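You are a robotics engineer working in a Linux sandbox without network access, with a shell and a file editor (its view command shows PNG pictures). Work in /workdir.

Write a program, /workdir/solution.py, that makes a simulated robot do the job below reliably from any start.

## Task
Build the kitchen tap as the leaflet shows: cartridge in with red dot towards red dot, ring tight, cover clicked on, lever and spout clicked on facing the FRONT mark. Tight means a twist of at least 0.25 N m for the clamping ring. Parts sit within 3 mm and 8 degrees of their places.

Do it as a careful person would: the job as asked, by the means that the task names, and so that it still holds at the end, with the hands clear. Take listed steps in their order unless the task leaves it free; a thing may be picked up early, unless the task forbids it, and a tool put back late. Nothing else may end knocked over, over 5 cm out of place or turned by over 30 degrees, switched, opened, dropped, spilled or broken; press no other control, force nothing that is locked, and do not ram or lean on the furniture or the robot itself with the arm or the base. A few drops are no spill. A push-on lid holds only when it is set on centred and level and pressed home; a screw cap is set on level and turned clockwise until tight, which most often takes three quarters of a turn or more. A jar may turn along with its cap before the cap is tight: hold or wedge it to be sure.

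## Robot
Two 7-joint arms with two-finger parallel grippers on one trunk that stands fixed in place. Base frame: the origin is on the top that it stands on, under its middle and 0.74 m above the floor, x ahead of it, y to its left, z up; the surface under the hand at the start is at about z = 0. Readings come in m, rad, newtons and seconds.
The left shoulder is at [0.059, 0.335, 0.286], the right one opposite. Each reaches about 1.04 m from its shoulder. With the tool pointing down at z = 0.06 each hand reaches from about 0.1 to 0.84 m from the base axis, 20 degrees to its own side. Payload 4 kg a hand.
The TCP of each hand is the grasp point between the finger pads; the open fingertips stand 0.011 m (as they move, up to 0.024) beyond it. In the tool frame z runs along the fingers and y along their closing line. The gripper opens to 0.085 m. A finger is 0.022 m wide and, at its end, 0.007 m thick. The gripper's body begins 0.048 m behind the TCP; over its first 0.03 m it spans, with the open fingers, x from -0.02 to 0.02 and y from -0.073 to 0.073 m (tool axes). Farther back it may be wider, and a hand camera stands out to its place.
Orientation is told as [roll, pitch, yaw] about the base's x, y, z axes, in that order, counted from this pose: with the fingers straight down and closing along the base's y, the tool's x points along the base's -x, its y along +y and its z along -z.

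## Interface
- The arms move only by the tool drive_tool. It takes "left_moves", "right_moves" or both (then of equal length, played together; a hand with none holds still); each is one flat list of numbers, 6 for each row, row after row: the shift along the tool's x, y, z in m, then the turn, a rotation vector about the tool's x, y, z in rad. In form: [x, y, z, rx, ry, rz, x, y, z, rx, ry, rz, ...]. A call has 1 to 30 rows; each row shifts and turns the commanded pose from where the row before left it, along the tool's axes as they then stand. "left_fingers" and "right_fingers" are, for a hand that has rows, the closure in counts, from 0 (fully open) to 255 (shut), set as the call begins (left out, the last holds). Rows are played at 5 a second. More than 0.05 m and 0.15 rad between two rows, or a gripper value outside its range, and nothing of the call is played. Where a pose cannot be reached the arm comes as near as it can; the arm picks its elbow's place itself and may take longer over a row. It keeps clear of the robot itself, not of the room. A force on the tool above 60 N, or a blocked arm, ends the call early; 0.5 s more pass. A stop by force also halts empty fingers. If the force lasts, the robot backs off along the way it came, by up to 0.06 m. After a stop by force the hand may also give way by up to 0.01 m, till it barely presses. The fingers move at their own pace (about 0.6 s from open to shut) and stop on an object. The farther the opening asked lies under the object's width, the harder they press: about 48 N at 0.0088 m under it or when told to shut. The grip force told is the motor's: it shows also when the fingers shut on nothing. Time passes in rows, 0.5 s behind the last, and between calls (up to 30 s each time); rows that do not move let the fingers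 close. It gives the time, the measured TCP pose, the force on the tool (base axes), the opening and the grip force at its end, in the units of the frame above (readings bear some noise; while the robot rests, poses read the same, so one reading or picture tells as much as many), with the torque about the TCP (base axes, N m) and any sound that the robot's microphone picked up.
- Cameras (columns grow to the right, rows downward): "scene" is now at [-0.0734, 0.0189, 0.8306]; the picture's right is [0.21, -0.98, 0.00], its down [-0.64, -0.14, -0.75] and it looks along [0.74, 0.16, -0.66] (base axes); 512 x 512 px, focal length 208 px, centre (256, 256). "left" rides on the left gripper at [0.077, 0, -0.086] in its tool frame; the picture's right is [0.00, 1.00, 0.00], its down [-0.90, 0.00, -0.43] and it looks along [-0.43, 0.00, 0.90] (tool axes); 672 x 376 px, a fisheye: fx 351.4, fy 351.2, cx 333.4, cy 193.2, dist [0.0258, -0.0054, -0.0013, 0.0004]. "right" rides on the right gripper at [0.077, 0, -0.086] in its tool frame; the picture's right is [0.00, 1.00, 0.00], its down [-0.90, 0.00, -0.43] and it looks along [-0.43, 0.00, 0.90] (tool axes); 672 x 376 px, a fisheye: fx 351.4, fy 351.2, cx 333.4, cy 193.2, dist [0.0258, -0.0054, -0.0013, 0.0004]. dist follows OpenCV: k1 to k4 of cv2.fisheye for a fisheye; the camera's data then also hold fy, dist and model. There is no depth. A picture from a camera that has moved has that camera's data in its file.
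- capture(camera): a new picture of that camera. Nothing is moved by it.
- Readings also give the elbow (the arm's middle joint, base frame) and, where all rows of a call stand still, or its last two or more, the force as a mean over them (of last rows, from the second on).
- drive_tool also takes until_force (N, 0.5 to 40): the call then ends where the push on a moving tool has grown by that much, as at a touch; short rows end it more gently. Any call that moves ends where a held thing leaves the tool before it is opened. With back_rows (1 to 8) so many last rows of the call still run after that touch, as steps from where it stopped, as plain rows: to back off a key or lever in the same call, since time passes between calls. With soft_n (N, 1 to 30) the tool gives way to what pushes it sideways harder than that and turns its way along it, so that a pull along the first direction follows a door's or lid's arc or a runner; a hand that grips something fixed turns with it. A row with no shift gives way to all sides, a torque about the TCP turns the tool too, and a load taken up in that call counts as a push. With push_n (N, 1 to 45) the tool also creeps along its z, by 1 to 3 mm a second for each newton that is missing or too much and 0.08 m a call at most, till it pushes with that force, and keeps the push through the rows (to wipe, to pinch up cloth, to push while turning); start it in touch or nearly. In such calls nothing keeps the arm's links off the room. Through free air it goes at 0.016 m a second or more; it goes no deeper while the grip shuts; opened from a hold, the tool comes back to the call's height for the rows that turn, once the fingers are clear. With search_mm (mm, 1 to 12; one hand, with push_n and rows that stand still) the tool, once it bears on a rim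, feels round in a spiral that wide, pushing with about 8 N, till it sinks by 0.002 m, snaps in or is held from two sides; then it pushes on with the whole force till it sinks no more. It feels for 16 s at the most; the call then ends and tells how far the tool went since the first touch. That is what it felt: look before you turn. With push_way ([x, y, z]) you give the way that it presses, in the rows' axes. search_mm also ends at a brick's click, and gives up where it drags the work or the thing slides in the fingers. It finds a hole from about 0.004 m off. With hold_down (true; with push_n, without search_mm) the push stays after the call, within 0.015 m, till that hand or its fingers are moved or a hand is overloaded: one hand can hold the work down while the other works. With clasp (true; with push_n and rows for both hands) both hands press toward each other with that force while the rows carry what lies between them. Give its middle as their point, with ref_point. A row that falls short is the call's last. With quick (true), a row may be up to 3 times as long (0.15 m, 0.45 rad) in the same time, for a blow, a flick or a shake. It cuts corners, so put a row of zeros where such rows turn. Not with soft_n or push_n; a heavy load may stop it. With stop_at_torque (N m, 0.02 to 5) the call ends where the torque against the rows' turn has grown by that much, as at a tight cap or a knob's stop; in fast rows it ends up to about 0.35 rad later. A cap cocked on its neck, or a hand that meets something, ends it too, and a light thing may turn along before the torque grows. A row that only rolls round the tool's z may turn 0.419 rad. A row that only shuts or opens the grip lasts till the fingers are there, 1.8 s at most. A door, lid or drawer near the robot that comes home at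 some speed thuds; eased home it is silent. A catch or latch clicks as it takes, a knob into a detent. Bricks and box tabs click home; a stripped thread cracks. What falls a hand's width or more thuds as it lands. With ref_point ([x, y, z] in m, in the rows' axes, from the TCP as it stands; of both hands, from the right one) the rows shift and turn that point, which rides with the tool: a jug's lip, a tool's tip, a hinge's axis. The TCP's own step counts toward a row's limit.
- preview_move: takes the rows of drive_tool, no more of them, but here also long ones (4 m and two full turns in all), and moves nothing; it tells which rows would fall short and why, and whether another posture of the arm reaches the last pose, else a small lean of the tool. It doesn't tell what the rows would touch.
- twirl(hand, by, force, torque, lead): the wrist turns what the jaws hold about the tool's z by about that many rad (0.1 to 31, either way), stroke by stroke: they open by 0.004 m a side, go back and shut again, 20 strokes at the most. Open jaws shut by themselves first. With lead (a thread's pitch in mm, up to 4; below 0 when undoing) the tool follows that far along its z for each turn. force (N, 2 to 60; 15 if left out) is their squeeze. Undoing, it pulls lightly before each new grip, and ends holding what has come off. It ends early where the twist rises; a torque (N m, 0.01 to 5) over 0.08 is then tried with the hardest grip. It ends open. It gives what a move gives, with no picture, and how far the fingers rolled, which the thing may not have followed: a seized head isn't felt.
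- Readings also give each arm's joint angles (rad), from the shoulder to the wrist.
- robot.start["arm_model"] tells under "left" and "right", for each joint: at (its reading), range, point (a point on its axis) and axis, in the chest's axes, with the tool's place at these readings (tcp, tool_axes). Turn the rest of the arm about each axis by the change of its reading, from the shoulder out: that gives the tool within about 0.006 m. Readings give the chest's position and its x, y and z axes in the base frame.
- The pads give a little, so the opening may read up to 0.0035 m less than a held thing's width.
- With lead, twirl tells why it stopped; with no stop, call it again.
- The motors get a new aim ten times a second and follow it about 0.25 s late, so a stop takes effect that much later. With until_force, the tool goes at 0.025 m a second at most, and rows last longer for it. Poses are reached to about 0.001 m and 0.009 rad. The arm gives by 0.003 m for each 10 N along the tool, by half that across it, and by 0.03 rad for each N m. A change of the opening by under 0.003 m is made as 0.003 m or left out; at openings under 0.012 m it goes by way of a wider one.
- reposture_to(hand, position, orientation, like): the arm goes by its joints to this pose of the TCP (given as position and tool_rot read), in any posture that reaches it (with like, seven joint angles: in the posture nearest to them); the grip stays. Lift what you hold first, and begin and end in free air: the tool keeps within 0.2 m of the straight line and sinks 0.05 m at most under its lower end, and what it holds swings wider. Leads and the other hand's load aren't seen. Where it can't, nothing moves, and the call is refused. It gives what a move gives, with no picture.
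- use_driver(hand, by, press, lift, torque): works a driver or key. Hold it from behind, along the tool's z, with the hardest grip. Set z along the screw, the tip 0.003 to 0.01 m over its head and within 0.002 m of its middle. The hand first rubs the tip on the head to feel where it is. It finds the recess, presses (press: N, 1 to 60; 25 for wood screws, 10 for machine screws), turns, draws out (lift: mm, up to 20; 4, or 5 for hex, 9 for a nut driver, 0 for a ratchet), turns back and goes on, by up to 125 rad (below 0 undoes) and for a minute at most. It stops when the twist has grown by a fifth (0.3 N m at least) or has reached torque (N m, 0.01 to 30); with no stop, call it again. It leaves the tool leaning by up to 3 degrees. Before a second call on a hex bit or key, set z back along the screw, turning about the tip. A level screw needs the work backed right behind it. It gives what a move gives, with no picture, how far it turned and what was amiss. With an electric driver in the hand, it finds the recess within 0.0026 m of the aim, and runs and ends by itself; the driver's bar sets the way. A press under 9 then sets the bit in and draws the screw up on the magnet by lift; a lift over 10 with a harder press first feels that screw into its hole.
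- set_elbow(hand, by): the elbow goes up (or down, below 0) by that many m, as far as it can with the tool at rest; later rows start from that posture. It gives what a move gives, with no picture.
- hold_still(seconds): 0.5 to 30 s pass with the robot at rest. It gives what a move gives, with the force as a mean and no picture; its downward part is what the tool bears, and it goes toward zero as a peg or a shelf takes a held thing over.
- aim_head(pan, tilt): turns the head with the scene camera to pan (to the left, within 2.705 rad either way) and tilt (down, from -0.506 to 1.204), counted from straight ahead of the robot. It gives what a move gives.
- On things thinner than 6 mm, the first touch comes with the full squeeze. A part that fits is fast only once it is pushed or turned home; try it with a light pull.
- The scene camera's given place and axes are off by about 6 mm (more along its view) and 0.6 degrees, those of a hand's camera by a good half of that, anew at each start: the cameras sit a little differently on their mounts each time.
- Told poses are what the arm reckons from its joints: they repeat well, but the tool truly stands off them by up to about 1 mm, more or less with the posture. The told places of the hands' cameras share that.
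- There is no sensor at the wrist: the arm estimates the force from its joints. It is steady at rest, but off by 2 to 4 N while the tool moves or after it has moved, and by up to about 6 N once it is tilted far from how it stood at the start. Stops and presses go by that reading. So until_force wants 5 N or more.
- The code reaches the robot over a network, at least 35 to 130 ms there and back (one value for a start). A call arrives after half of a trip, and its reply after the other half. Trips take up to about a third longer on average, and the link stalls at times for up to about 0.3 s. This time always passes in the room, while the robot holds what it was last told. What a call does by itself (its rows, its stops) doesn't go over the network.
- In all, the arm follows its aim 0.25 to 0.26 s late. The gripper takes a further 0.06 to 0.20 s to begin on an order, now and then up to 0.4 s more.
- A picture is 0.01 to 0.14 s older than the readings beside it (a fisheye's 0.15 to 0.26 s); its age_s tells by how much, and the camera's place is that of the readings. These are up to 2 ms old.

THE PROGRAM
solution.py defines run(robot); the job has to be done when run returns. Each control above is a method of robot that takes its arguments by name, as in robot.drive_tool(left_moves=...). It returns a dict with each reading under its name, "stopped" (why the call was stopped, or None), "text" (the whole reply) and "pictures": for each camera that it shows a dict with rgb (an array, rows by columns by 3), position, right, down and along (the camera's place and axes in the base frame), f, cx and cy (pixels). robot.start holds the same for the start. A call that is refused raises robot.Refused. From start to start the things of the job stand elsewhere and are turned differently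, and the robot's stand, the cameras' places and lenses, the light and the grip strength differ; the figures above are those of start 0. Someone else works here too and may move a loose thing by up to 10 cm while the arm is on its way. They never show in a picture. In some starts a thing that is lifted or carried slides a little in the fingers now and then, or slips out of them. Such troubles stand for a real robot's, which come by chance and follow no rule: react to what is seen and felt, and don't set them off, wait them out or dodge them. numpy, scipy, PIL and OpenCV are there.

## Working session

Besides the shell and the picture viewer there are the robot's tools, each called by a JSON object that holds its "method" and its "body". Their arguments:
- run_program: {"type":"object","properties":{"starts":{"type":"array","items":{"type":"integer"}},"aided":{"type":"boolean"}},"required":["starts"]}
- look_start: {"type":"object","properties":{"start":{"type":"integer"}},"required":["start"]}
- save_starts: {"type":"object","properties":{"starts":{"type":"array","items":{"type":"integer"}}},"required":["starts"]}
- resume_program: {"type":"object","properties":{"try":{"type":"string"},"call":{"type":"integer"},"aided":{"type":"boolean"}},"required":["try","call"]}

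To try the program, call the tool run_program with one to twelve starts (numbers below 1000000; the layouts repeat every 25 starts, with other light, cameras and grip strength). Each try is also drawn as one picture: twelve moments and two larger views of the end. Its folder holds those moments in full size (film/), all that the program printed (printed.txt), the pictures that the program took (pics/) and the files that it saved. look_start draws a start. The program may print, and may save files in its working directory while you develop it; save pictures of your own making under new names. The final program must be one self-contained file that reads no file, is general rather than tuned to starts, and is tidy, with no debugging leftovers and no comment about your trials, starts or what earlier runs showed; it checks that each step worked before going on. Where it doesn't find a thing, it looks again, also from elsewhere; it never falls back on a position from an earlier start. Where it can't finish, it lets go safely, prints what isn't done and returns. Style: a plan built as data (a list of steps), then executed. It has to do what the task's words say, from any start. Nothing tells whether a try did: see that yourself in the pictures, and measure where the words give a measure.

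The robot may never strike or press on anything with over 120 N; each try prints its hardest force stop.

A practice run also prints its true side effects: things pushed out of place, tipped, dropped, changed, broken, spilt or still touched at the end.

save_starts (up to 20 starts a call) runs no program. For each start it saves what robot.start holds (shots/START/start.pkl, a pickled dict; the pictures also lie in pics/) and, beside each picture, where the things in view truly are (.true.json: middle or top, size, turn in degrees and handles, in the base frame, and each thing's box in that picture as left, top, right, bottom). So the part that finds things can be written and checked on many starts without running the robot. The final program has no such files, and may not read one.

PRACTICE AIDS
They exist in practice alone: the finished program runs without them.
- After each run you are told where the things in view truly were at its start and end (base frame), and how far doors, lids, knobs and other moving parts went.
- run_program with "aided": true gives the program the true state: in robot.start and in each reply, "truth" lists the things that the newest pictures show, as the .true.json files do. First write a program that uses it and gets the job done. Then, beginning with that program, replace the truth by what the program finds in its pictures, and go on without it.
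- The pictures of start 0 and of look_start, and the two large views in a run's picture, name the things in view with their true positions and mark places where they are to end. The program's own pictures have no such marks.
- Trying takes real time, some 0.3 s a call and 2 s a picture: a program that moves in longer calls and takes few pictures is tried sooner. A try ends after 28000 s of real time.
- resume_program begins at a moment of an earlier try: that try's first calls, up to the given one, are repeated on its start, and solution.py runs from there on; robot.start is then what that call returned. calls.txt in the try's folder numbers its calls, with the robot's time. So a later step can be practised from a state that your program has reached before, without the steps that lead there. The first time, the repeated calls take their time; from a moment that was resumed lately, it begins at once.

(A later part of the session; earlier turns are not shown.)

```bash
cd /workdir && cat dev/src/40_motion.py
```

```text
# ---------------------------------------------------------------------------- arms and hands

TOOL_DOWN = turn(Y, np.pi)
LINK_RADIUS = 0.055
FULL_GAP = 0.085
MARGINS = (0.028, 0.015)    # the room that a hand keeps on its way: if it can, and at least
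# Routes are planned by the joints, but the robot carries a load in straight lines.
EMPTY_STRAY, LOADED_STRAY = (0.16, np.inf), (0.01, 4 * DEG)
TABLE = Body(Box((-600, 1400), (-1000, 1000), (-50, 0)))
TRUNK = Body(Pipe(60, [(0, 0, 0), (-80, 0, 850)]))


def zyz_angles(turns):
    """The angles about z, y and z that make each turn; the middle one is never below zero."""
    return np.c_[np.arctan2(turns[:, 1, 2], turns[:, 0, 2]),
                 np.arccos(np.clip(turns[:, 2, 2], -1, 1)),
                 np.arctan2(turns[:, 2, 1], -turns[:, 2, 0])]


class Arm:
    """Where joint angles put an arm, and which joint angles reach a pose.

    Shoulder and wrist are always bent the same way round, as they can't flip over under a load.
    """

    SWIVELS = np.arange(-90, 91, 7.5) * DEG
    JOINT_ROOM = np.array([0.25, 0.15, 0.25, 0.07, 0.25, 0.12, 0.3])

    def __init__(self, start, side):
        model = start["arm_model"][side]
        chest = frame(start["chest position"], np.transpose(start["chest axes"]))
        self.read_at = np.array(model["at"])
        self.points = carry(chest, model["point"])
        self.axes = unit(model["axis"] @ chest[:3, :3].T)
        self.tool = chest @ frame(model["tcp"], np.transpose(model["tool_axes"]))
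        self.low, self.high = np.transpose(model["range"])
        (self.upright,), (links,) = self.forward(np.zeros((1, 7)))
        self.shoulder = links[0]
        self.lengths = np.diff(np.r_[links[:, 2], self.upright[2, 3]])
        nudged = self.forward(np.eye(7) * 0.1)[0]
        self.signs = np.sign([twist(pose @ inverse(self.upright))[3:].sum() for pose in nudged])
        self.roll_sign = np.sign(self.axes[6] @ self.tool[:3, 2])
        self.outward = np.sign(self.shoulder[1])
        self.post = Body(Tube(LINK_RADIUS / MM, (0, 600), at=self.shoulder[:2] / MM))

    def forward(self, joints):
        """The tool's pose and the places of shoulder, elbow and wrist for rows of angles."""
        pose, places = np.eye(4), []
        for point, axis, angles in zip(self.points, self.axes, (joints - self.read_at).T):
            step = np.tile(np.eye(4), (len(joints), 1, 1))
            step[:, :3, :3] = Rotation.from_rotvec(np.outer(angles, axis)).as_matrix()
            step[:, :3, 3] = point - step[:, :3, :3] @ point
            pose = pose @ step
            places.append((pose @ np.r_[point, 1])[:, :3])
        return pose @ self.tool, np.stack(places[1::2], 1)

    def pose_at(self, joints):
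        return self.forward(joints[None])[0][0]

    def solutions(self, pose):
        """Joint angles for every swivel of the elbow; NaN where they don't do."""
        upper, lower, hand = self.lengths
        swivel = self.SWIVELS[:, None]
        line = np.tile(pose[:3, 3] - hand * pose[:3, 2] - self.shoulder, (len(swivel), 1))
        for _ in range(3):
            excess = (line ** 2).sum(1, keepdims=True) - upper ** 2 - lower ** 2
            bend = np.arccos(np.clip(excess / (2 * upper * lower), -1, 1))
            rise = np.arctan2(lower * np.sin(bend), upper + lower * np.cos(bend))
            left = unit(np.cross(Z, line))
            out = np.cross(unit(line), left) * np.cos(swivel) + left * np.sin(swivel)
            along, hinge = unit(line) * np.cos(rise) + out * np.sin(rise), np.cross(out, unit(line))
            upper_arm = np.stack([np.cross(hinge, along), hinge, along], -1)
            forearm = upper_arm @ Rotation.from_rotvec(bend * Y).as_matrix()
            wrist = forearm.transpose(0, 2, 1) @ pose[:3, :3] @ self.upright[:3, :3].T
            joints = self.signs * np.c_[zyz_angles(upper_arm), bend, zyz_angles(wrist)]
            miss = pose[:3, 3] - self.forward(joints)[0][:, :3, 3]
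            line = line + miss
        usable = ((joints > self.low + self.JOINT_ROOM) & (joints < self.high - self.JOINT_ROOM)
                  & (np.linalg.norm(miss, axis=1, keepdims=True) < 0.008) & (joints[:, 5:6] > 0.2))
        return np.where(usable.all(1, keepdims=True), joints, np.nan)

    def postures(self, poses):
        """Ways to pass through nearby poses in one posture, with how awkward each is."""
        joints = np.array([self.solutions(pose) for pose in poses])
        room = np.minimum(joints - self.low, self.high - joints)[..., ::2]
        awkward = (np.exp(-room / 0.35).sum(-1) * 3
                   + 2 * np.exp(-(joints[..., [1, 5]] / 0.35) ** 2).sum(-1)
                   + 4 * np.exp(-joints[..., 3] / 0.4)).max(0)
        awkward += (self.SWIVELS * self.outward - 0.25) ** 2
        usable = np.isfinite(awkward) & (np.abs(np.diff(joints, axis=0)) < 1.7).all((0, 2))
        return joints[:, usable], awkward[usable]

    def stages(self, first, last, stray):
        """Joint angles to halt at, so that the tool strays only so far from straight ways."""
        poses = self.forward(np.linspace(first, last, 11))[0]
        misses = [apart(*pair) for pair in zip(poses[1:], between(poses[0], poses[-1], 10))]
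        if (np.less(misses, stray).all() and np.abs(last - first).max() < 2.8
                and poses[:, 2, 3].min() > poses[[0, -1], 2, 3].min() - 0.035):
            return [last]
        middle = (first + last) / 2
        return self.stages(first, middle, stray) + self.stages(middle, last, stray)

    def link_points(self, joints):
        shoulder, elbow, wrist = np.moveaxis(self.forward(joints)[1], 1, 0)
        return np.stack([shoulder + (elbow - shoulder) * part for part in (0.5, 0.65, 0.8)]
                        + [elbow + (wrist - elbow) * part for part in np.linspace(0, 1, 7)], 1)


def clearance(points, bodies, within=0.03):
    """The least distance of each set of points from the bodies, up to a limit."""
    return np.min([np.full(points.shape[:-2], within)]
                  + [body.nearness(points, within).min(-1) for body in bodies], axis=0)


def along_poses(poses, points):
    poses = np.asarray(poses)
    return points @ poses[:, :3, :3].transpose(0, 2, 1) + poses[:, None, :3, 3]


@functools.lru_cache(64)
def finger_points(gap, step):
    body = gripper(gap)
    return np.vstack([body.skin(step)] + [box.corners() for box in body.solids])


def has_room(poses, gaps, obstacles):
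    """Whether the hand, at each of the openings, touches nothing at any of the poses."""
    if clearance(along_poses(poses, WRIST.skin(0.012)), obstacles, 0.01).min() < 0.007:
        return False
    return all(clearance(along_poses(poses, finger_points(gap, step)), obstacles, 0.003).min() > MM
               for step in (0.03, 0.005) for gap in gaps)


def between(first, last, count):
    step = twist(inverse(first) @ last)
    return [first @ untwist(step * part) for part in np.linspace(0, 1, count + 1)[1:]]


class Unreachable(Setback):
    """A move could not be begun."""


class Missing(Setback):
    """A thorough search has failed."""


class Slip(Setback):
    """A part has left the fingers."""

    def __init__(self, part, body):
        super().__init__(f"the {part.name} slipped out of the fingers")
        self.part, self.body = part, body


class Link:
    """The robot, its newest readings and whether a catch was last heard to take or to let go."""

    SOUNDS = {"snap": True, "click": True, "pop": False}

    def __init__(self, robot):
        self.robot, self.readings, self.latched = robot, robot.start, False

    def call(self, control, **arguments):
        try:
            self.readings = getattr(self.robot, control)(**arguments)
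        except self.robot.Refused as refusal:
            raise Unreachable(f"{control} was refused: {refusal}") from None
        for sounds in re.findall(r"heard:(.*)", self.readings["text"]):
            for sound in re.findall(r"\w+", sounds):
                self.latched = self.SOUNDS.get(sound, self.latched)
        return self.readings

    def picture(self, camera):
        return self.robot.capture(camera=camera)["pictures"][camera]


@dataclass
class Load:
    """A part in a hand."""
    part: Part
    hold: np.ndarray        # its pose in the tool's frame
    width: float
    origin: np.ndarray      # the pose that it was taken from
    swivel: float = 0       # the turn about its seat with which it is to enter

    @property
    def grip(self):
        return Grip(inverse(self.hold), self.width)


class Hand:
    def __init__(self, link, side):
        self.link, self.side = link, side
        self.arm = Arm(link.readings, side)
        self.camera = Camera()
        self.load = None
        self.dead_ends = []     # poses that it could not get to
        self.lens = inverse(self.pose) @ View(link.readings["pictures"][side], self.camera, ()).told

    def reading(self, name):
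        return np.array(self.link.readings[f"{self.side}_{name}"], float)

    @property
    def pose(self):
        axes = Rotation.from_euler("xyz", self.reading("tool_rot")).as_matrix()
        return frame(self.reading("position"), axes) @ TOOL_DOWN

    @property
    def joints(self):
        return self.reading("joint angles")

    @property
    def gap(self):
        return float(np.clip(self.reading("finger_gap"), 0, FULL_GAP))

    @property
    def push(self):
        """How hard the tool bears down."""
        return self.reading("ft_force")[2]

    @property
    def pads(self):
        """The frame of the tool, moved out to where the fingers bear on its load."""
        return self.pose @ shift(0, 0, finger_reach(self.gap) - 5 * MM)

    def bodies(self):
        """The arm, the gripper and the wrist."""
        links = self.arm.forward(self.joints[None])[1][0] / MM
        gap = self.load.width + 2 * MM if self.load else self.gap
        return [Body(Pipe(LINK_RADIUS / MM, [links[0] * (1, 1, 0), *links])),
                gripper(gap).at(self.pose), WRIST.at(self.pose)]

    @property
    def held(self):
        """What it holds, where that now is."""
        return self.load.part.shape.at(self.pose @ self.load.hold)

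    def do(self, control, **arguments):
        """Runs a control and makes sure that the load is still there. Tells why it was stopped."""
        stopped = self.link.call(control, **arguments)["stopped"]
        if self.load and "left the tool" in str(stopped):
            self.link.call("hold_still", seconds=1)
        if self.load and self.gap < 0.6 * self.load.width - 2 * MM:
            lost, self.load = Slip(self.load.part, self.held), None
            raise lost
        return stopped

    def drive(self, rows, **options):
        moves = {f"{self.side}_moves": [float(number) for number in np.ravel(rows)]}
        return self.do("drive_tool", **moves, **options)

    def slide(self, pose, step=0.02, **options):
        """Moves straight to a pose. Tells why it was stopped, if it was."""
        distance, angle = apart(self.pose, pose)
        poses = [self.pose, *between(self.pose, pose, int(max(distance / step, angle / 0.1)) + 1)]
        rows = [twist(inverse(first) @ second) for first, second in zip(poses, poses[1:])]
        for first in range(0, len(rows), 30):
            stopped = self.drive(rows[first:first + 30], **options)
            if stopped:
                return stopped
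        return None

    def settle(self, seconds=0.7):
        self.do("hold_still", seconds=seconds)

    def rise(self, height):
        self.slide(shift(0, 0, height) @ self.pose)

    def bear_down(self, force, seconds=1, **options):
        """Pushes straight down. The push stays until the next move takes it back."""
        way = (-Z @ self.pose[:3, :3]).tolist()
        self.drive(np.zeros((int(5 * seconds), 6)), push_n=force, push_way=way, **options)

    def ease_off(self):
        """Takes a push back, giving way sideways so that no strain stays in the arm."""
        self.bear_down(1, seconds=2, soft_n=3)

    def line_up(self, pose):
        """Goes to a nearby pose in free air as exactly as the readings allow."""
        for _ in range(4):
            self.settle(0.5)
            distance, angle = apart(self.pose, pose)
            if distance < 0.15 * MM and angle < 0.2 * DEG:
                return
            self.slide(pose)

    def roll_to(self, angle):
        """Rolls the tool about its own axis till the wrist's last joint stands at an angle."""
        roll = (angle - self.joints[6]) * self.arm.roll_sign
        count = int(abs(roll) / 0.3) + 1
        self.drive([np.r_[0, 0, 0, roll / count * Z]] * count)

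    def fingers(self, gap):
        counts = int(round(255 * (1 - np.clip(gap / FULL_GAP, 0, 1))))
        self.drive(np.zeros(6), **{f"{self.side}_fingers": counts})

    def reposture(self, pose, joints):
        angles = Rotation.from_matrix((pose @ TOOL_DOWN)[:3, :3]).as_euler("xyz")
        stopped = self.do("reposture_to", hand=self.side, position=pose[:3, 3].tolist(),
                          orientation=angles.tolist(), like=joints.tolist())
        if stopped or apart(self.pose, pose)[0] > 0.01:
            raise Setback(f"the {self.side} hand was stopped on its way ({stopped})")

    def vantage(self, target, distance, lean, azimuth):
        """The tool's pose from which its camera looks at a point."""
        out = (turn(Z, azimuth) @ turn(Y, lean))[:3, 2]
        right = -turn(Z, azimuth)[:3, 1]
        axes = np.c_[right, np.cross(right, out), -out]
        return frame(target + out * distance, axes) @ turn(X, -6 * DEG) @ inverse(self.lens)

    def postures(self, poses, obstacles):
        """Joint angles at the first pose from which all poses are reached, by rising cost."""
        joints, awkward = self.arm.postures(poses)
        if not len(awkward):
            return []
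        links = np.hstack([self.arm.link_points(each) for each in joints])
        free = clearance(links, obstacles, 0.1) > LINK_RADIUS + 0.025
        cost = awkward + np.abs(joints[0] - self.joints) @ (0.4, 0.4, 0.4, 0.2, 0.3, 0.3, 0.1)
        return [(cost[index], joints[0, index]) for index in np.argsort(cost) if free[index]]

    def hull(self, gap=None):
        """Points all over the hand and what it holds, in the tool's frame."""
        points = [finger_points(gap or self.gap, 0.015), WRIST.skin(0.03)]
        if self.load:
            points.append(self.load.part.shape.at(self.load.hold).skin(0.01))
        return np.vstack(points)

    def leg_is_clear(self, obstacles, first, last, margin):
        """Whether the hand keeps a margin between two postures; near the ends it may have less."""
        joints = np.linspace(first, last, int(np.abs(np.subtract(last, first)).max() / 0.06) + 5)
        links = clearance(self.arm.link_points(joints), obstacles, LINK_RADIUS + 0.02)
        if links.min() < min(links[0], links[-1]) - 0.005:
            return False
        poses = self.arm.forward(joints)[0]
        places = poses[:, :3, 3]
        gone, left = (np.linalg.norm(places - end, axis=1) for end in places[[0, -1]])
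        room = clearance(along_poses(poses, self.hull()), obstacles, 0.03)
        wanted = np.minimum(margin, np.minimum(room[0] + 0.1 * gone, room[-1] + 0.1 * left) - 0.003)
        return (room > wanted).all()

    def halts_at(self, pose, like, obstacles):
        """No posture or one: that which reaches a pose in free air and is most like another."""
        def change(joints):
            return np.abs(joints - like).sum()

        if clearance(carry(pose, self.hull()), obstacles) < min(MARGINS):
            return []
        options = [joints for _, joints in self.postures([pose], obstacles) if change(joints) < 3]
        return sorted(options, key=change)[:1]

    def arch(self, goals, obstacles, is_clear):
        """The lowest clear way that goes up, across and down to a goal, or None."""
        def raised(joints, height):
            pose = self.arm.pose_at(joints)
            rise = height - pose[2, 3]
            return self.halts_at(shift(0, 0, rise) @ pose, joints, obstacles) if rise > 0.02 else []

        for margin, height, goal in itertools.product(MARGINS, (0, 0.17, 0.23, 0.3, 0.38), goals):
            way = [self.joints, *raised(self.joints, height), *raised(goal, height), goal]
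            if all(is_clear(*map(tuple, leg), margin) for leg in zip(way, way[1:])):
                return way
        return None

    def detour(self, goals, obstacles, is_clear):
        """A clear way to a goal through halts that are scattered above the direct ways, or None."""
        random, halts = np.random.default_rng(0), [self.joints]
        for goal, part in zip(itertools.cycle(goals), np.clip(np.linspace(-0.5, 1.5, 100), 0, 1)):
            joints = self.joints + part * (goal - self.joints)
            pose = self.arm.pose_at(joints)
            righted = turn(twist(swing(pose[:3, 2], -Z))[3:], random.random()) @ pose
            place = pose[:3, 3] + random.uniform((-0.15, -0.1, 0), (0.08, 0.1, 0.25))
            halts += self.halts_at(frame(place, righted), joints, obstacles)
        nodes = np.array(halts + goals)
        lengths = np.linalg.norm(nodes[:, None] - nodes, axis=-1) ** 1.5 + 0.5
        for _ in range(200):
            totals, before = dijkstra(lengths, indices=0, return_predecessors=True)
            way = [len(halts) + totals[len(halts):].argmin()]
            if np.isinf(totals[way[0]]):
                break
            while way[0]:
                way.insert(0, before[way[0]])
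            blocked = [(first, last) for first, last in zip(way, way[1:])
                       if not is_clear(tuple(nodes[first]), tuple(nodes[last]), min(MARGINS))]
            if not blocked:
                return list(nodes[way])
            lengths[tuple(np.transpose(blocked))] = np.inf
        return None

    def route(self, goals, obstacles):
        """The postures that lead, one by one, to one of some goals; none if there is no way."""
        is_clear = functools.cache(functools.partial(self.leg_is_clear, obstacles))
        way = goals and (self.arch(goals[:1], obstacles, is_clear)
                         or self.arch(goals[1:16:3], obstacles, is_clear)
                         or self.detour(goals[:12:3], obstacles, is_clear)) or []
        stray = LOADED_STRAY if self.load else EMPTY_STRAY
        return [stage for leg in zip(way, way[1:]) for stage in self.arm.stages(*leg, stray)]

    def travel(self, poses, obstacles):
        """Goes to the first pose, in a posture that suits them all. Tells whether it got there."""
        for passed_over in (0, 2, 5):
            goals = [joints for _, joints in self.postures(poses, obstacles)[passed_over:]]
            route = self.route(goals, obstacles)
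            if not route:
                break
            with contextlib.suppress(Unreachable):
                for joints in route[:-1]:
                    self.reposture(self.arm.pose_at(joints), joints)
                self.reposture(poses[0], route[-1])
                return True
        return False

    def reach(self, options, obstacles):
        """Goes to the first pose of the easiest option, and tells which that was, or None.

        An option is a cost and the poses that the hand has to be able to go on to.
        """
        ranked = sorted((cost + posture[0], index) for index, (cost, poses) in enumerate(options)
                        for posture in self.postures(poses, obstacles)[:1])
        for _, index in ranked[:8]:
            if self.travel(options[index][1], obstacles):
                return index
        return None
```

```bash
cd /workdir && cat dev/src/50_bench.py dev/src/60_lookout.py
```

```text
# ---------------------------------------------------------------------------- the bench

# How readily a fit shifts (mm) and turns (degrees) a body along and about x, y and z.
FLAT_GIVE = (10, 10, 1, 0.2, 0.2, 5)
LOOSE_GIVE = (4, 4, 4, 8, 8, 10)
SPIN_GIVE = (1, 1, 1, 2, 2, 15)
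CLOSE_GIVE = (1, 1, 0.4, 0.5, 0.5, 1)
GUIDED_GIVE = (0.15, 0.15, 1, 0.7, 0.7, 3)
SLAB_GIVE = (1, 1, 1, 0.1, 0.1, 0.2)
GRIP_GIVE = (1, 0.3, 0.2, 0.2, 0.2, 0.5)
SLIDE_GIVE = (0.5, 0.3, 2, 0.2, 0.2, 0.5)
PIVOT_GIVE = (3, 0.3, 3, 0.5, 6, 1.5)

# The support from which a thing is worth a closer look, from which it counts as seen, and from
# which a part in the fingers is taken to sit as it is thought to.
LIKELY, SURE, PLAIN = 0.17, 0.26, 0.34


class Bench:
    """What stands where on the table, as last seen."""

    def __init__(self):
        self.places = {}
        self.fitted = []
        self.unexplored = []

    def seat(self, part):
        return self.places[slab] @ part.seat

    def body(self, thing):
        return thing.shape.at(self.seat(thing) if thing in self.fitted else self.places[thing])

    def things(self, *without):
        return [thing for thing in self.places if thing not in without]

    def sight(self, views, *without, more=()):
        things = self.things(*without)
        printed = [self.body(leaflet)] if leaflet in things else []
        return Sight(views, [*map(self.body, things), *more], printed)

    def obstacles(self, *without):
        return [TABLE, TRUNK, *self.unexplored] + [
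            thing.room.at(self.places[thing]) if thing.room else self.body(thing)
            for thing in self.things(*without)]

    def offset(self, part, pose):
        """How far a pose of a part is from its seat: sideways, in height, in tilt and in turn."""
        mouth = shift(0, 0, part.entry)
        off = inverse(self.seat(part) @ mouth) @ pose @ mouth
        turned = 0 if part.is_round else abs(heading(off))
        return np.linalg.norm(off[:2, 3]), off[2, 3], tilt(off), turned

    def has_entered(self, part, pose, fully=False):
        """Whether the tap guides a part; with fully, whether only force takes it any deeper."""
        aside, height, tilted, turned = self.offset(part, pose)
        highest = part.loose + 2.5 * MM if fully else part.entry - 4 * MM
        return (aside < 4.5 * MM and -3 * MM < height < highest and tilted < 9 * DEG
                and turned < part.swivel + 25 * DEG)

    def guided(self, part, body, views):
        """A part near its seat as the tap would hold it, unless the pictures speak against that."""
        aside, height, tilted, _ = self.offset(part, body.pose)
        if aside > 0.01 or abs(height) > part.entry - 4 * MM or tilted > 9 * DEG:
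            return body
        sight, seat = self.sight(views, part), self.seat(part)
        seat = seat @ turn(Z, heading(inverse(seat) @ body.pose))
        seeds = [body.at(seat @ shift(0, 0, above)) for above in (0, 2 * MM, height)]
        inside = sight.best_fit(seeds, GUIDED_GIVE, seat @ shift(0, 0, part.entry))
        return inside if sight.support(inside) > 0.88 * sight.support(body) else body

    def could_lie(self, thing, body):
        """Whether a body would rest on something where it is, and not stick in it."""
        skin = body.skin(0.004 if thing in PARTS else 0.02)
        others = [TABLE, *map(self.body, self.things(thing))]
        room = np.min([other.nearness(skin, 0.01) for other in others], axis=0)
        printed = leaflet in self.things(thing) and np.mean(
            leaflet.room.at(self.places[leaflet]).distance(skin) < 0) > 0.15
        return room.min() < 5 * MM and np.mean(room < -3 * MM) < 0.1 and not printed

    def candidates(self, thing, views, centre, half, cell=2.5 * MM, leaning=False):
        """Where in a square a thing may be, with the support for each place; the best first."""
        sight = self.sight(views, thing)
        slices = Field(sight, centre, half, cell)
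        ups, keep = (thing.leaning_ups, 2) if leaning else (thing.ups, 5)
        peaks = [peak for up in ups for peak in slices.sweep(
            thing.shape, resting(up), thing.floors, thing.is_round and abs(up[2]) == 1, keep)]
        seeds = [thing.shape.at(pose) for pose in self.usual_poses(thing)
                 if np.abs(pose[:2, 3] - centre[:2]).max() < half]
        seeds += [seed for _, seed in sorted(peaks, key=lambda peak: -peak[0])[:24]]
        give, spin_give = (LOOSE_GIVE, SPIN_GIVE) if thing in PARTS else (FLAT_GIVE, FLAT_GIVE)
        bodies = [sight.fit(seed, give) for seed in seeds]
        bodies += [sight.fit(seed, give, reaches=(14, 10, *REACHES)) for seed in seeds[:9]]
        rated = [(sight.support(body), body) for body in bodies if self.could_lie(thing, body)]
        kept = []
        for support, body in sorted(rated, key=lambda pair: -pair[0]):
            if support > LIKELY / 2 and all(np.linalg.norm(body.middle - other.middle) > 0.02
                                            for _, other in kept):
                body = sight.best_fit([body.at(body.pose @ turn(Z, angle))
                                       for angle in around(thing.spins)], spin_give)
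                kept.append((sight.support(body), body))
        return sorted([pair for pair in kept if pair[0] > LIKELY], key=lambda pair: -pair[0])

    def usual_poses(self, thing):
        poses = [self.places[thing]] if thing in self.places else []
        if thing in PARTS:
            poses += [self.seat(thing) @ shift(0, 0, part * thing.entry) for part in (0, 0.5, 1)]
            if thing.holder is not None:
                poses.append(self.places[thing.board] @ thing.holder)
        return poses

    def note(self, thing, views, centre, half, cell=2.5 * MM):
        """Notes a thing at its likeliest place in the pictures. Tells whether it has one."""
        found = self.candidates(thing, views, centre, half, cell)
        if found:
            self.places[thing] = found[0][1].pose
        return bool(found)

    def refresh(self, views, centre):
        """Follows whatever near a point is no longer where it was."""
        for thing in self.things(leaflet, *self.fitted):
            body, sight = self.body(thing), self.sight(views, thing)
            if (np.linalg.norm(body.middle - centre) < 0.22
                    and sight.support(sight.fit(body, CLOSE_GIVE)) < SURE):
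                self.note(thing, views, body.middle, 0.15)

    def search_spots(self, part, first):
        """Points around which to look for a part, in order."""
        spots = [first] + [self.body(thing).middle for thing in (part.board, slab, *BOARDS)]
        spots += [first + 0.2 * way for way in level_ways(6)]
        return thinned([np.r_[spot[:2], 0.02] for spot in spots], 0.08)

    def free_spots(self, part, near):
        """Places on the boards with room around them, well apart; near and roomy ones first."""
        on_board = grid(spread(-0.07, 0.07, 0.02), spread(-0.1, 0.1, 0.02), [BOARD_TOP])
        spots = np.vstack([carry(self.places[board], on_board) for board in BOARDS])
        others = [fixture.at(self.places[board]) for board, fixture in zip(BOARDS, (RAILS, PEGS))]
        others += [self.body(thing) for thing in self.things(part, *BOARDS)]
        room = clearance(spots[:, None] + np.outer((0.01, 0.06, 0.11), Z), others, 0.08)
        order = np.argsort(np.linalg.norm(spots - near, axis=1) - 4 * room)
        return thinned(spots[order][room[order] > 0.03], 0.055)


# ---------------------------------------------------------------------------- looking

HEAD_AIMS = [(0, 0.85), (0, 1.1), (0.5, 0.85), (-0.5, 0.85), (0, 0.6)]
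PARK_HEIGHT = 0.42
UNSEEN = Body(Box((150, 1400), (-1000, 1000), (-50, 300)))

# Standpoints of a hand's camera: its distance, its lean and its azimuth (in degrees, from the
# way that the arm reaches), and how far aside of the target it aims.
SLAB_VIEWS = [(0.27, 15, -130, 0.03, 0), (0.23, 40, -75, 0, 0.04), (0.21, 20, -20, -0.03, 0),
              (0.24, 42, 30, 0, -0.04), (0.21, 22, 80, 0.02, 0.02), (0.25, 35, 130, 0, 0)]
WIDE_VIEWS = [(0.34, 18, azimuth, 0, 0) for azimuth in (110, 0, -110)]
CLOSE_VIEWS = [(0.16, 35, -70, 0, 0), (0.16, 35, 70, 0, 0), (0.2, 25, 180, 0, 0),
               (0.22, 15, 70, 0, 0), (0.22, 15, -70, 0, 0)]


class Lookout:
    """Works with one hand at a time and keeps the bench up to date."""

    def __init__(self, robot):
        self.link = Link(robot)
        self.hands = [Hand(self.link, side) for side in ("left", "right")]
        self.hand = None
        self.bench = Bench()

    @property
    def other(self):
        return next(hand for hand in self.hands if hand is not self.hand)

    def obstacles(self, *without):
        other = self.other
        load = [other.held] if other.load else []
        return [*self.bench.obstacles(*without), *other.bodies(), *load]

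    def surroundings(self, hand, part):
        """What a hand has to keep clear of while it works on a part and the other is parked."""
        posts = [each.arm.post for each in self.hands if each is not hand]
        return self.bench.obstacles(part) + posts

    def hands_for(self, point):
        """Both hands, the handier for a point first."""
        return sorted(self.hands, key=lambda hand: np.linalg.norm(point - hand.arm.shoulder)
                      - 0.1 * (hand is self.hand))

    def park(self):
        """Takes the hand at work out to its own side, above everything."""
        if self.hand is None:
            return
        side = self.hand.arm.outward
        place = shift(0.36, 0.48 * side, PARK_HEIGHT)
        options = [(0, [place @ turn(Z, yaw * side * DEG) @ TOOL_DOWN]) for yaw in (-90, -45, -135)]
        if self.hand.reach(options, self.obstacles()) is None:
            raise Setback(f"the {self.hand.side} hand finds no way aside")
        self.hand = None

    def use(self, hand):
        if self.hand is not hand:
            self.park()
            self.hand = hand
        if not hand.camera.calibrated:
            self.learn_camera()

    def look(self):
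        hand = self.hand
        hand.settle()
        blinds = hand.bodies()[:2] + self.other.bodies()
        return View(self.link.picture(hand.side), hand.camera, blinds)

    def view_from(self, target, distance, lean, azimuth):
        """A picture of a point from a standpoint or from near it, or None."""
        hand, obstacles, options = self.hand, self.obstacles(), []
        for turned, farther in itertools.product((0, 20, -20, 40, -40, 65, -65), (0, 0.04, 0.1)):
            pose = hand.vantage(target, distance + farther, lean, azimuth + turned * DEG)
            if clearance(carry(pose, hand.hull(FULL_GAP)), obstacles) > 0.025:
                options.append((abs(turned) / 10 + farther * 60, [pose]))
        if hand.reach(options, obstacles) is None:
            return None
        if hand.gap < FULL_GAP - 2 * MM:
            hand.fingers(FULL_GAP)
        return self.look()

    def views(self, target, standpoints, margin=0, enough=None):
        """Pictures of a point from those standpoints that the hand at work gets to."""
        outward = bearing(target - self.hand.arm.shoulder)
        views = (self.view_from(target + (*aside, 0), distance + margin, lean * DEG,
                                outward + azimuth * DEG)
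                 for distance, lean, azimuth, *aside in standpoints)
        return list(itertools.islice(filter(None, views), enough))

    def survey(self, target, standpoints=WIDE_VIEWS, **options):
        """Two or more pictures of a point, by whichever hand gets them."""
        for hand in self.hands_for(target):
            self.use(hand)
            views = self.views(target, standpoints, **options)
            if len(views) > 1:
                return views
        raise Unreachable("the hands find no standpoints to look from")

    def side_view(self):
        """A picture of the held part by the other hand, along the closing line, or None."""
        worker, helper = self.hand, self.other
        target, closing = worker.held.middle, worker.pose[:3, 1]
        ways = sorted((closing, -closing), key=(target - helper.arm.shoulder).dot)
        self.hand = helper
        try:
            views = (self.view_from(target, 0.26, 55 * DEG, bearing(way)) for way in ways)
            view = next(filter(None, views), None) if helper.camera.calibrated else None
            self.park()
        finally:
            self.hand = worker
        return view

    def learn_camera(self):
        """Calibrates the hand's camera on the slab, and then places the slab exactly."""
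        bench, views = self.bench, []
        for margin in (0, 0.03):
            centre = bench.body(slab).middle
            views += self.views(centre, SLAB_VIEWS, margin)
            if len(views) < 3:
                continue
            balance_colours(views, bench.body(slab))
            calibrate(views, bench.body(slab))
            is_found = bench.note(slab, views[:3], centre, 0.14, 4 * MM)
            if is_found and calibrate(views, bench.body(slab)):
                bench.places[slab] = bench.sight(views, slab).fit(bench.body(slab), FLAT_GIVE).pose
                balance_colours(views, bench.body(slab))
                self.hand.camera.calibrated = True
                return
        raise Setback(f"the {self.hand.side} camera could not be calibrated")

    def overview(self):
        """Finds the leaflet and the slab with the head's camera; gives the boards' poses."""
        bench, camera, ahead = self.bench, Camera(), np.array([0.45, 0, 0])
        bench.places, bench.unexplored = {}, [UNSEEN]
        for hand in self.hands:
            hand.rise(PARK_HEIGHT - hand.pose[2, 3])
        for self.hand in self.hands:
            self.park()
        bench.unexplored = []
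        for pan, tilt_down in HEAD_AIMS:
            self.link.call("aim_head", pan=pan, tilt=tilt_down)
            self.hands[0].settle()
            arms = [body for hand in self.hands for body in hand.bodies()]
            views = [View(self.link.picture("scene"), camera, arms)]
            if all(thing in bench.places or bench.note(thing, views, ahead, 0.7, 6 * MM)
                   for thing in (leaflet, slab)):
                balance_colours(views, bench.body(slab))
                found = bench.candidates(any_board, views, bench.body(slab).middle, 0.55, 6 * MM)
                boards = [body.pose for _, body in found]
                others = [pose for pose in boards if apart(pose, boards[0])[0] > 0.18]
                if others:
                    return [boards[0], others[0]]
        raise Setback("the slab, the boards and the leaflet were not all found")

    def take_stock(self):
        """Finds the slab, tells the boards apart and notes where the parts lie."""
        bench, surveys = self.bench, []
        boards = sorted(self.overview(), key=lambda pose: -pose[1, 3])
        rough = bench.body(slab).middle
        bench.unexplored = [BOARD_ROOM.at(pose) for pose in boards]
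        for pose in boards:
            views = self.survey(pose[:3, 3])
            found = bench.candidates(any_board, views, pose[:3, 3], 0.2, 4 * MM)
            if not found:
                raise Setback("a board is not where it seemed to be")
            pose = found[0][1].pose
            surveys.append((bench.sight(views).support(PEGS.at(pose)), pose, views))
        surveys.sort(key=lambda survey: survey[0])
        bench.places.update({board: pose for board, (_, pose, _) in zip(BOARDS, surveys)})
        bench.places[leaflet] = shift(bench.body(slab).middle - rough) @ bench.places[leaflet]
        bench.unexplored = []
        for part in PARTS:
            _, pose, views = surveys[BOARDS.index(part.board)]
            if not bench.note(part, views, pose[:3, 3], 0.24) and part.holder is not None:
                bench.places[part] = pose @ part.holder

    def examine(self, part, guess):
        """Looks closely where a part is thought to be, and notes it if it is seen there."""
        bench = self.bench
        bench.places[part] = guess.pose
        size = np.linalg.norm(guess.skin(0.01) - guess.middle, axis=1).max()
        try:
            views = self.survey(guess.middle, CLOSE_VIEWS, margin=size, enough=2)
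        except Unreachable:
            views = []
        if views and apart(guess.pose, bench.seat(part))[0] < 0.05:
            bench.places[slab] = bench.sight(views, slab).fit(bench.body(slab), SLAB_GIVE).pose
        for support, body in views and bench.candidates(part, views, guess.middle, size + 0.04)[:1]:
            if support > SURE and np.linalg.norm(body.middle - guess.middle) < 0.03:
                bench.places[part] = bench.guided(part, body, views).pose
                return True
        del bench.places[part]
        return False

    def guesses(self, part, near):
        """Where a part may be: its last place, what surveys show well, what they only hint at."""
        bench, hints = self.bench, []
        if part in bench.places:
            near = bench.body(part).middle
            yield bench.body(part)
        elif near is None:
            near = bench.body(part.board).middle
        for centre in bench.search_spots(part, near):
            try:
                views = self.survey(centre)
            except Unreachable:
                continue
            bench.refresh(views, centre)
            for cell, leaning in ((2.5 * MM, False), (3.5 * MM, True)):
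                found = bench.candidates(part, views, centre, 0.24, cell, leaning)[:2]
                yield from (body for support, body in found if support >= SURE)
                hints += [(support, body) for support, body in found if support < SURE]
        yield from (body for _, body in sorted(hints, key=lambda hint: -hint[0])[:8])

    def find(self, part, near=None):
        """Notes exactly how a part lies. If it isn't where it was, it is searched for."""
        if not any(self.examine(part, guess) for guess in self.guesses(part, near)):
            raise Missing(f"the {part.name} is nowhere to be seen")
```

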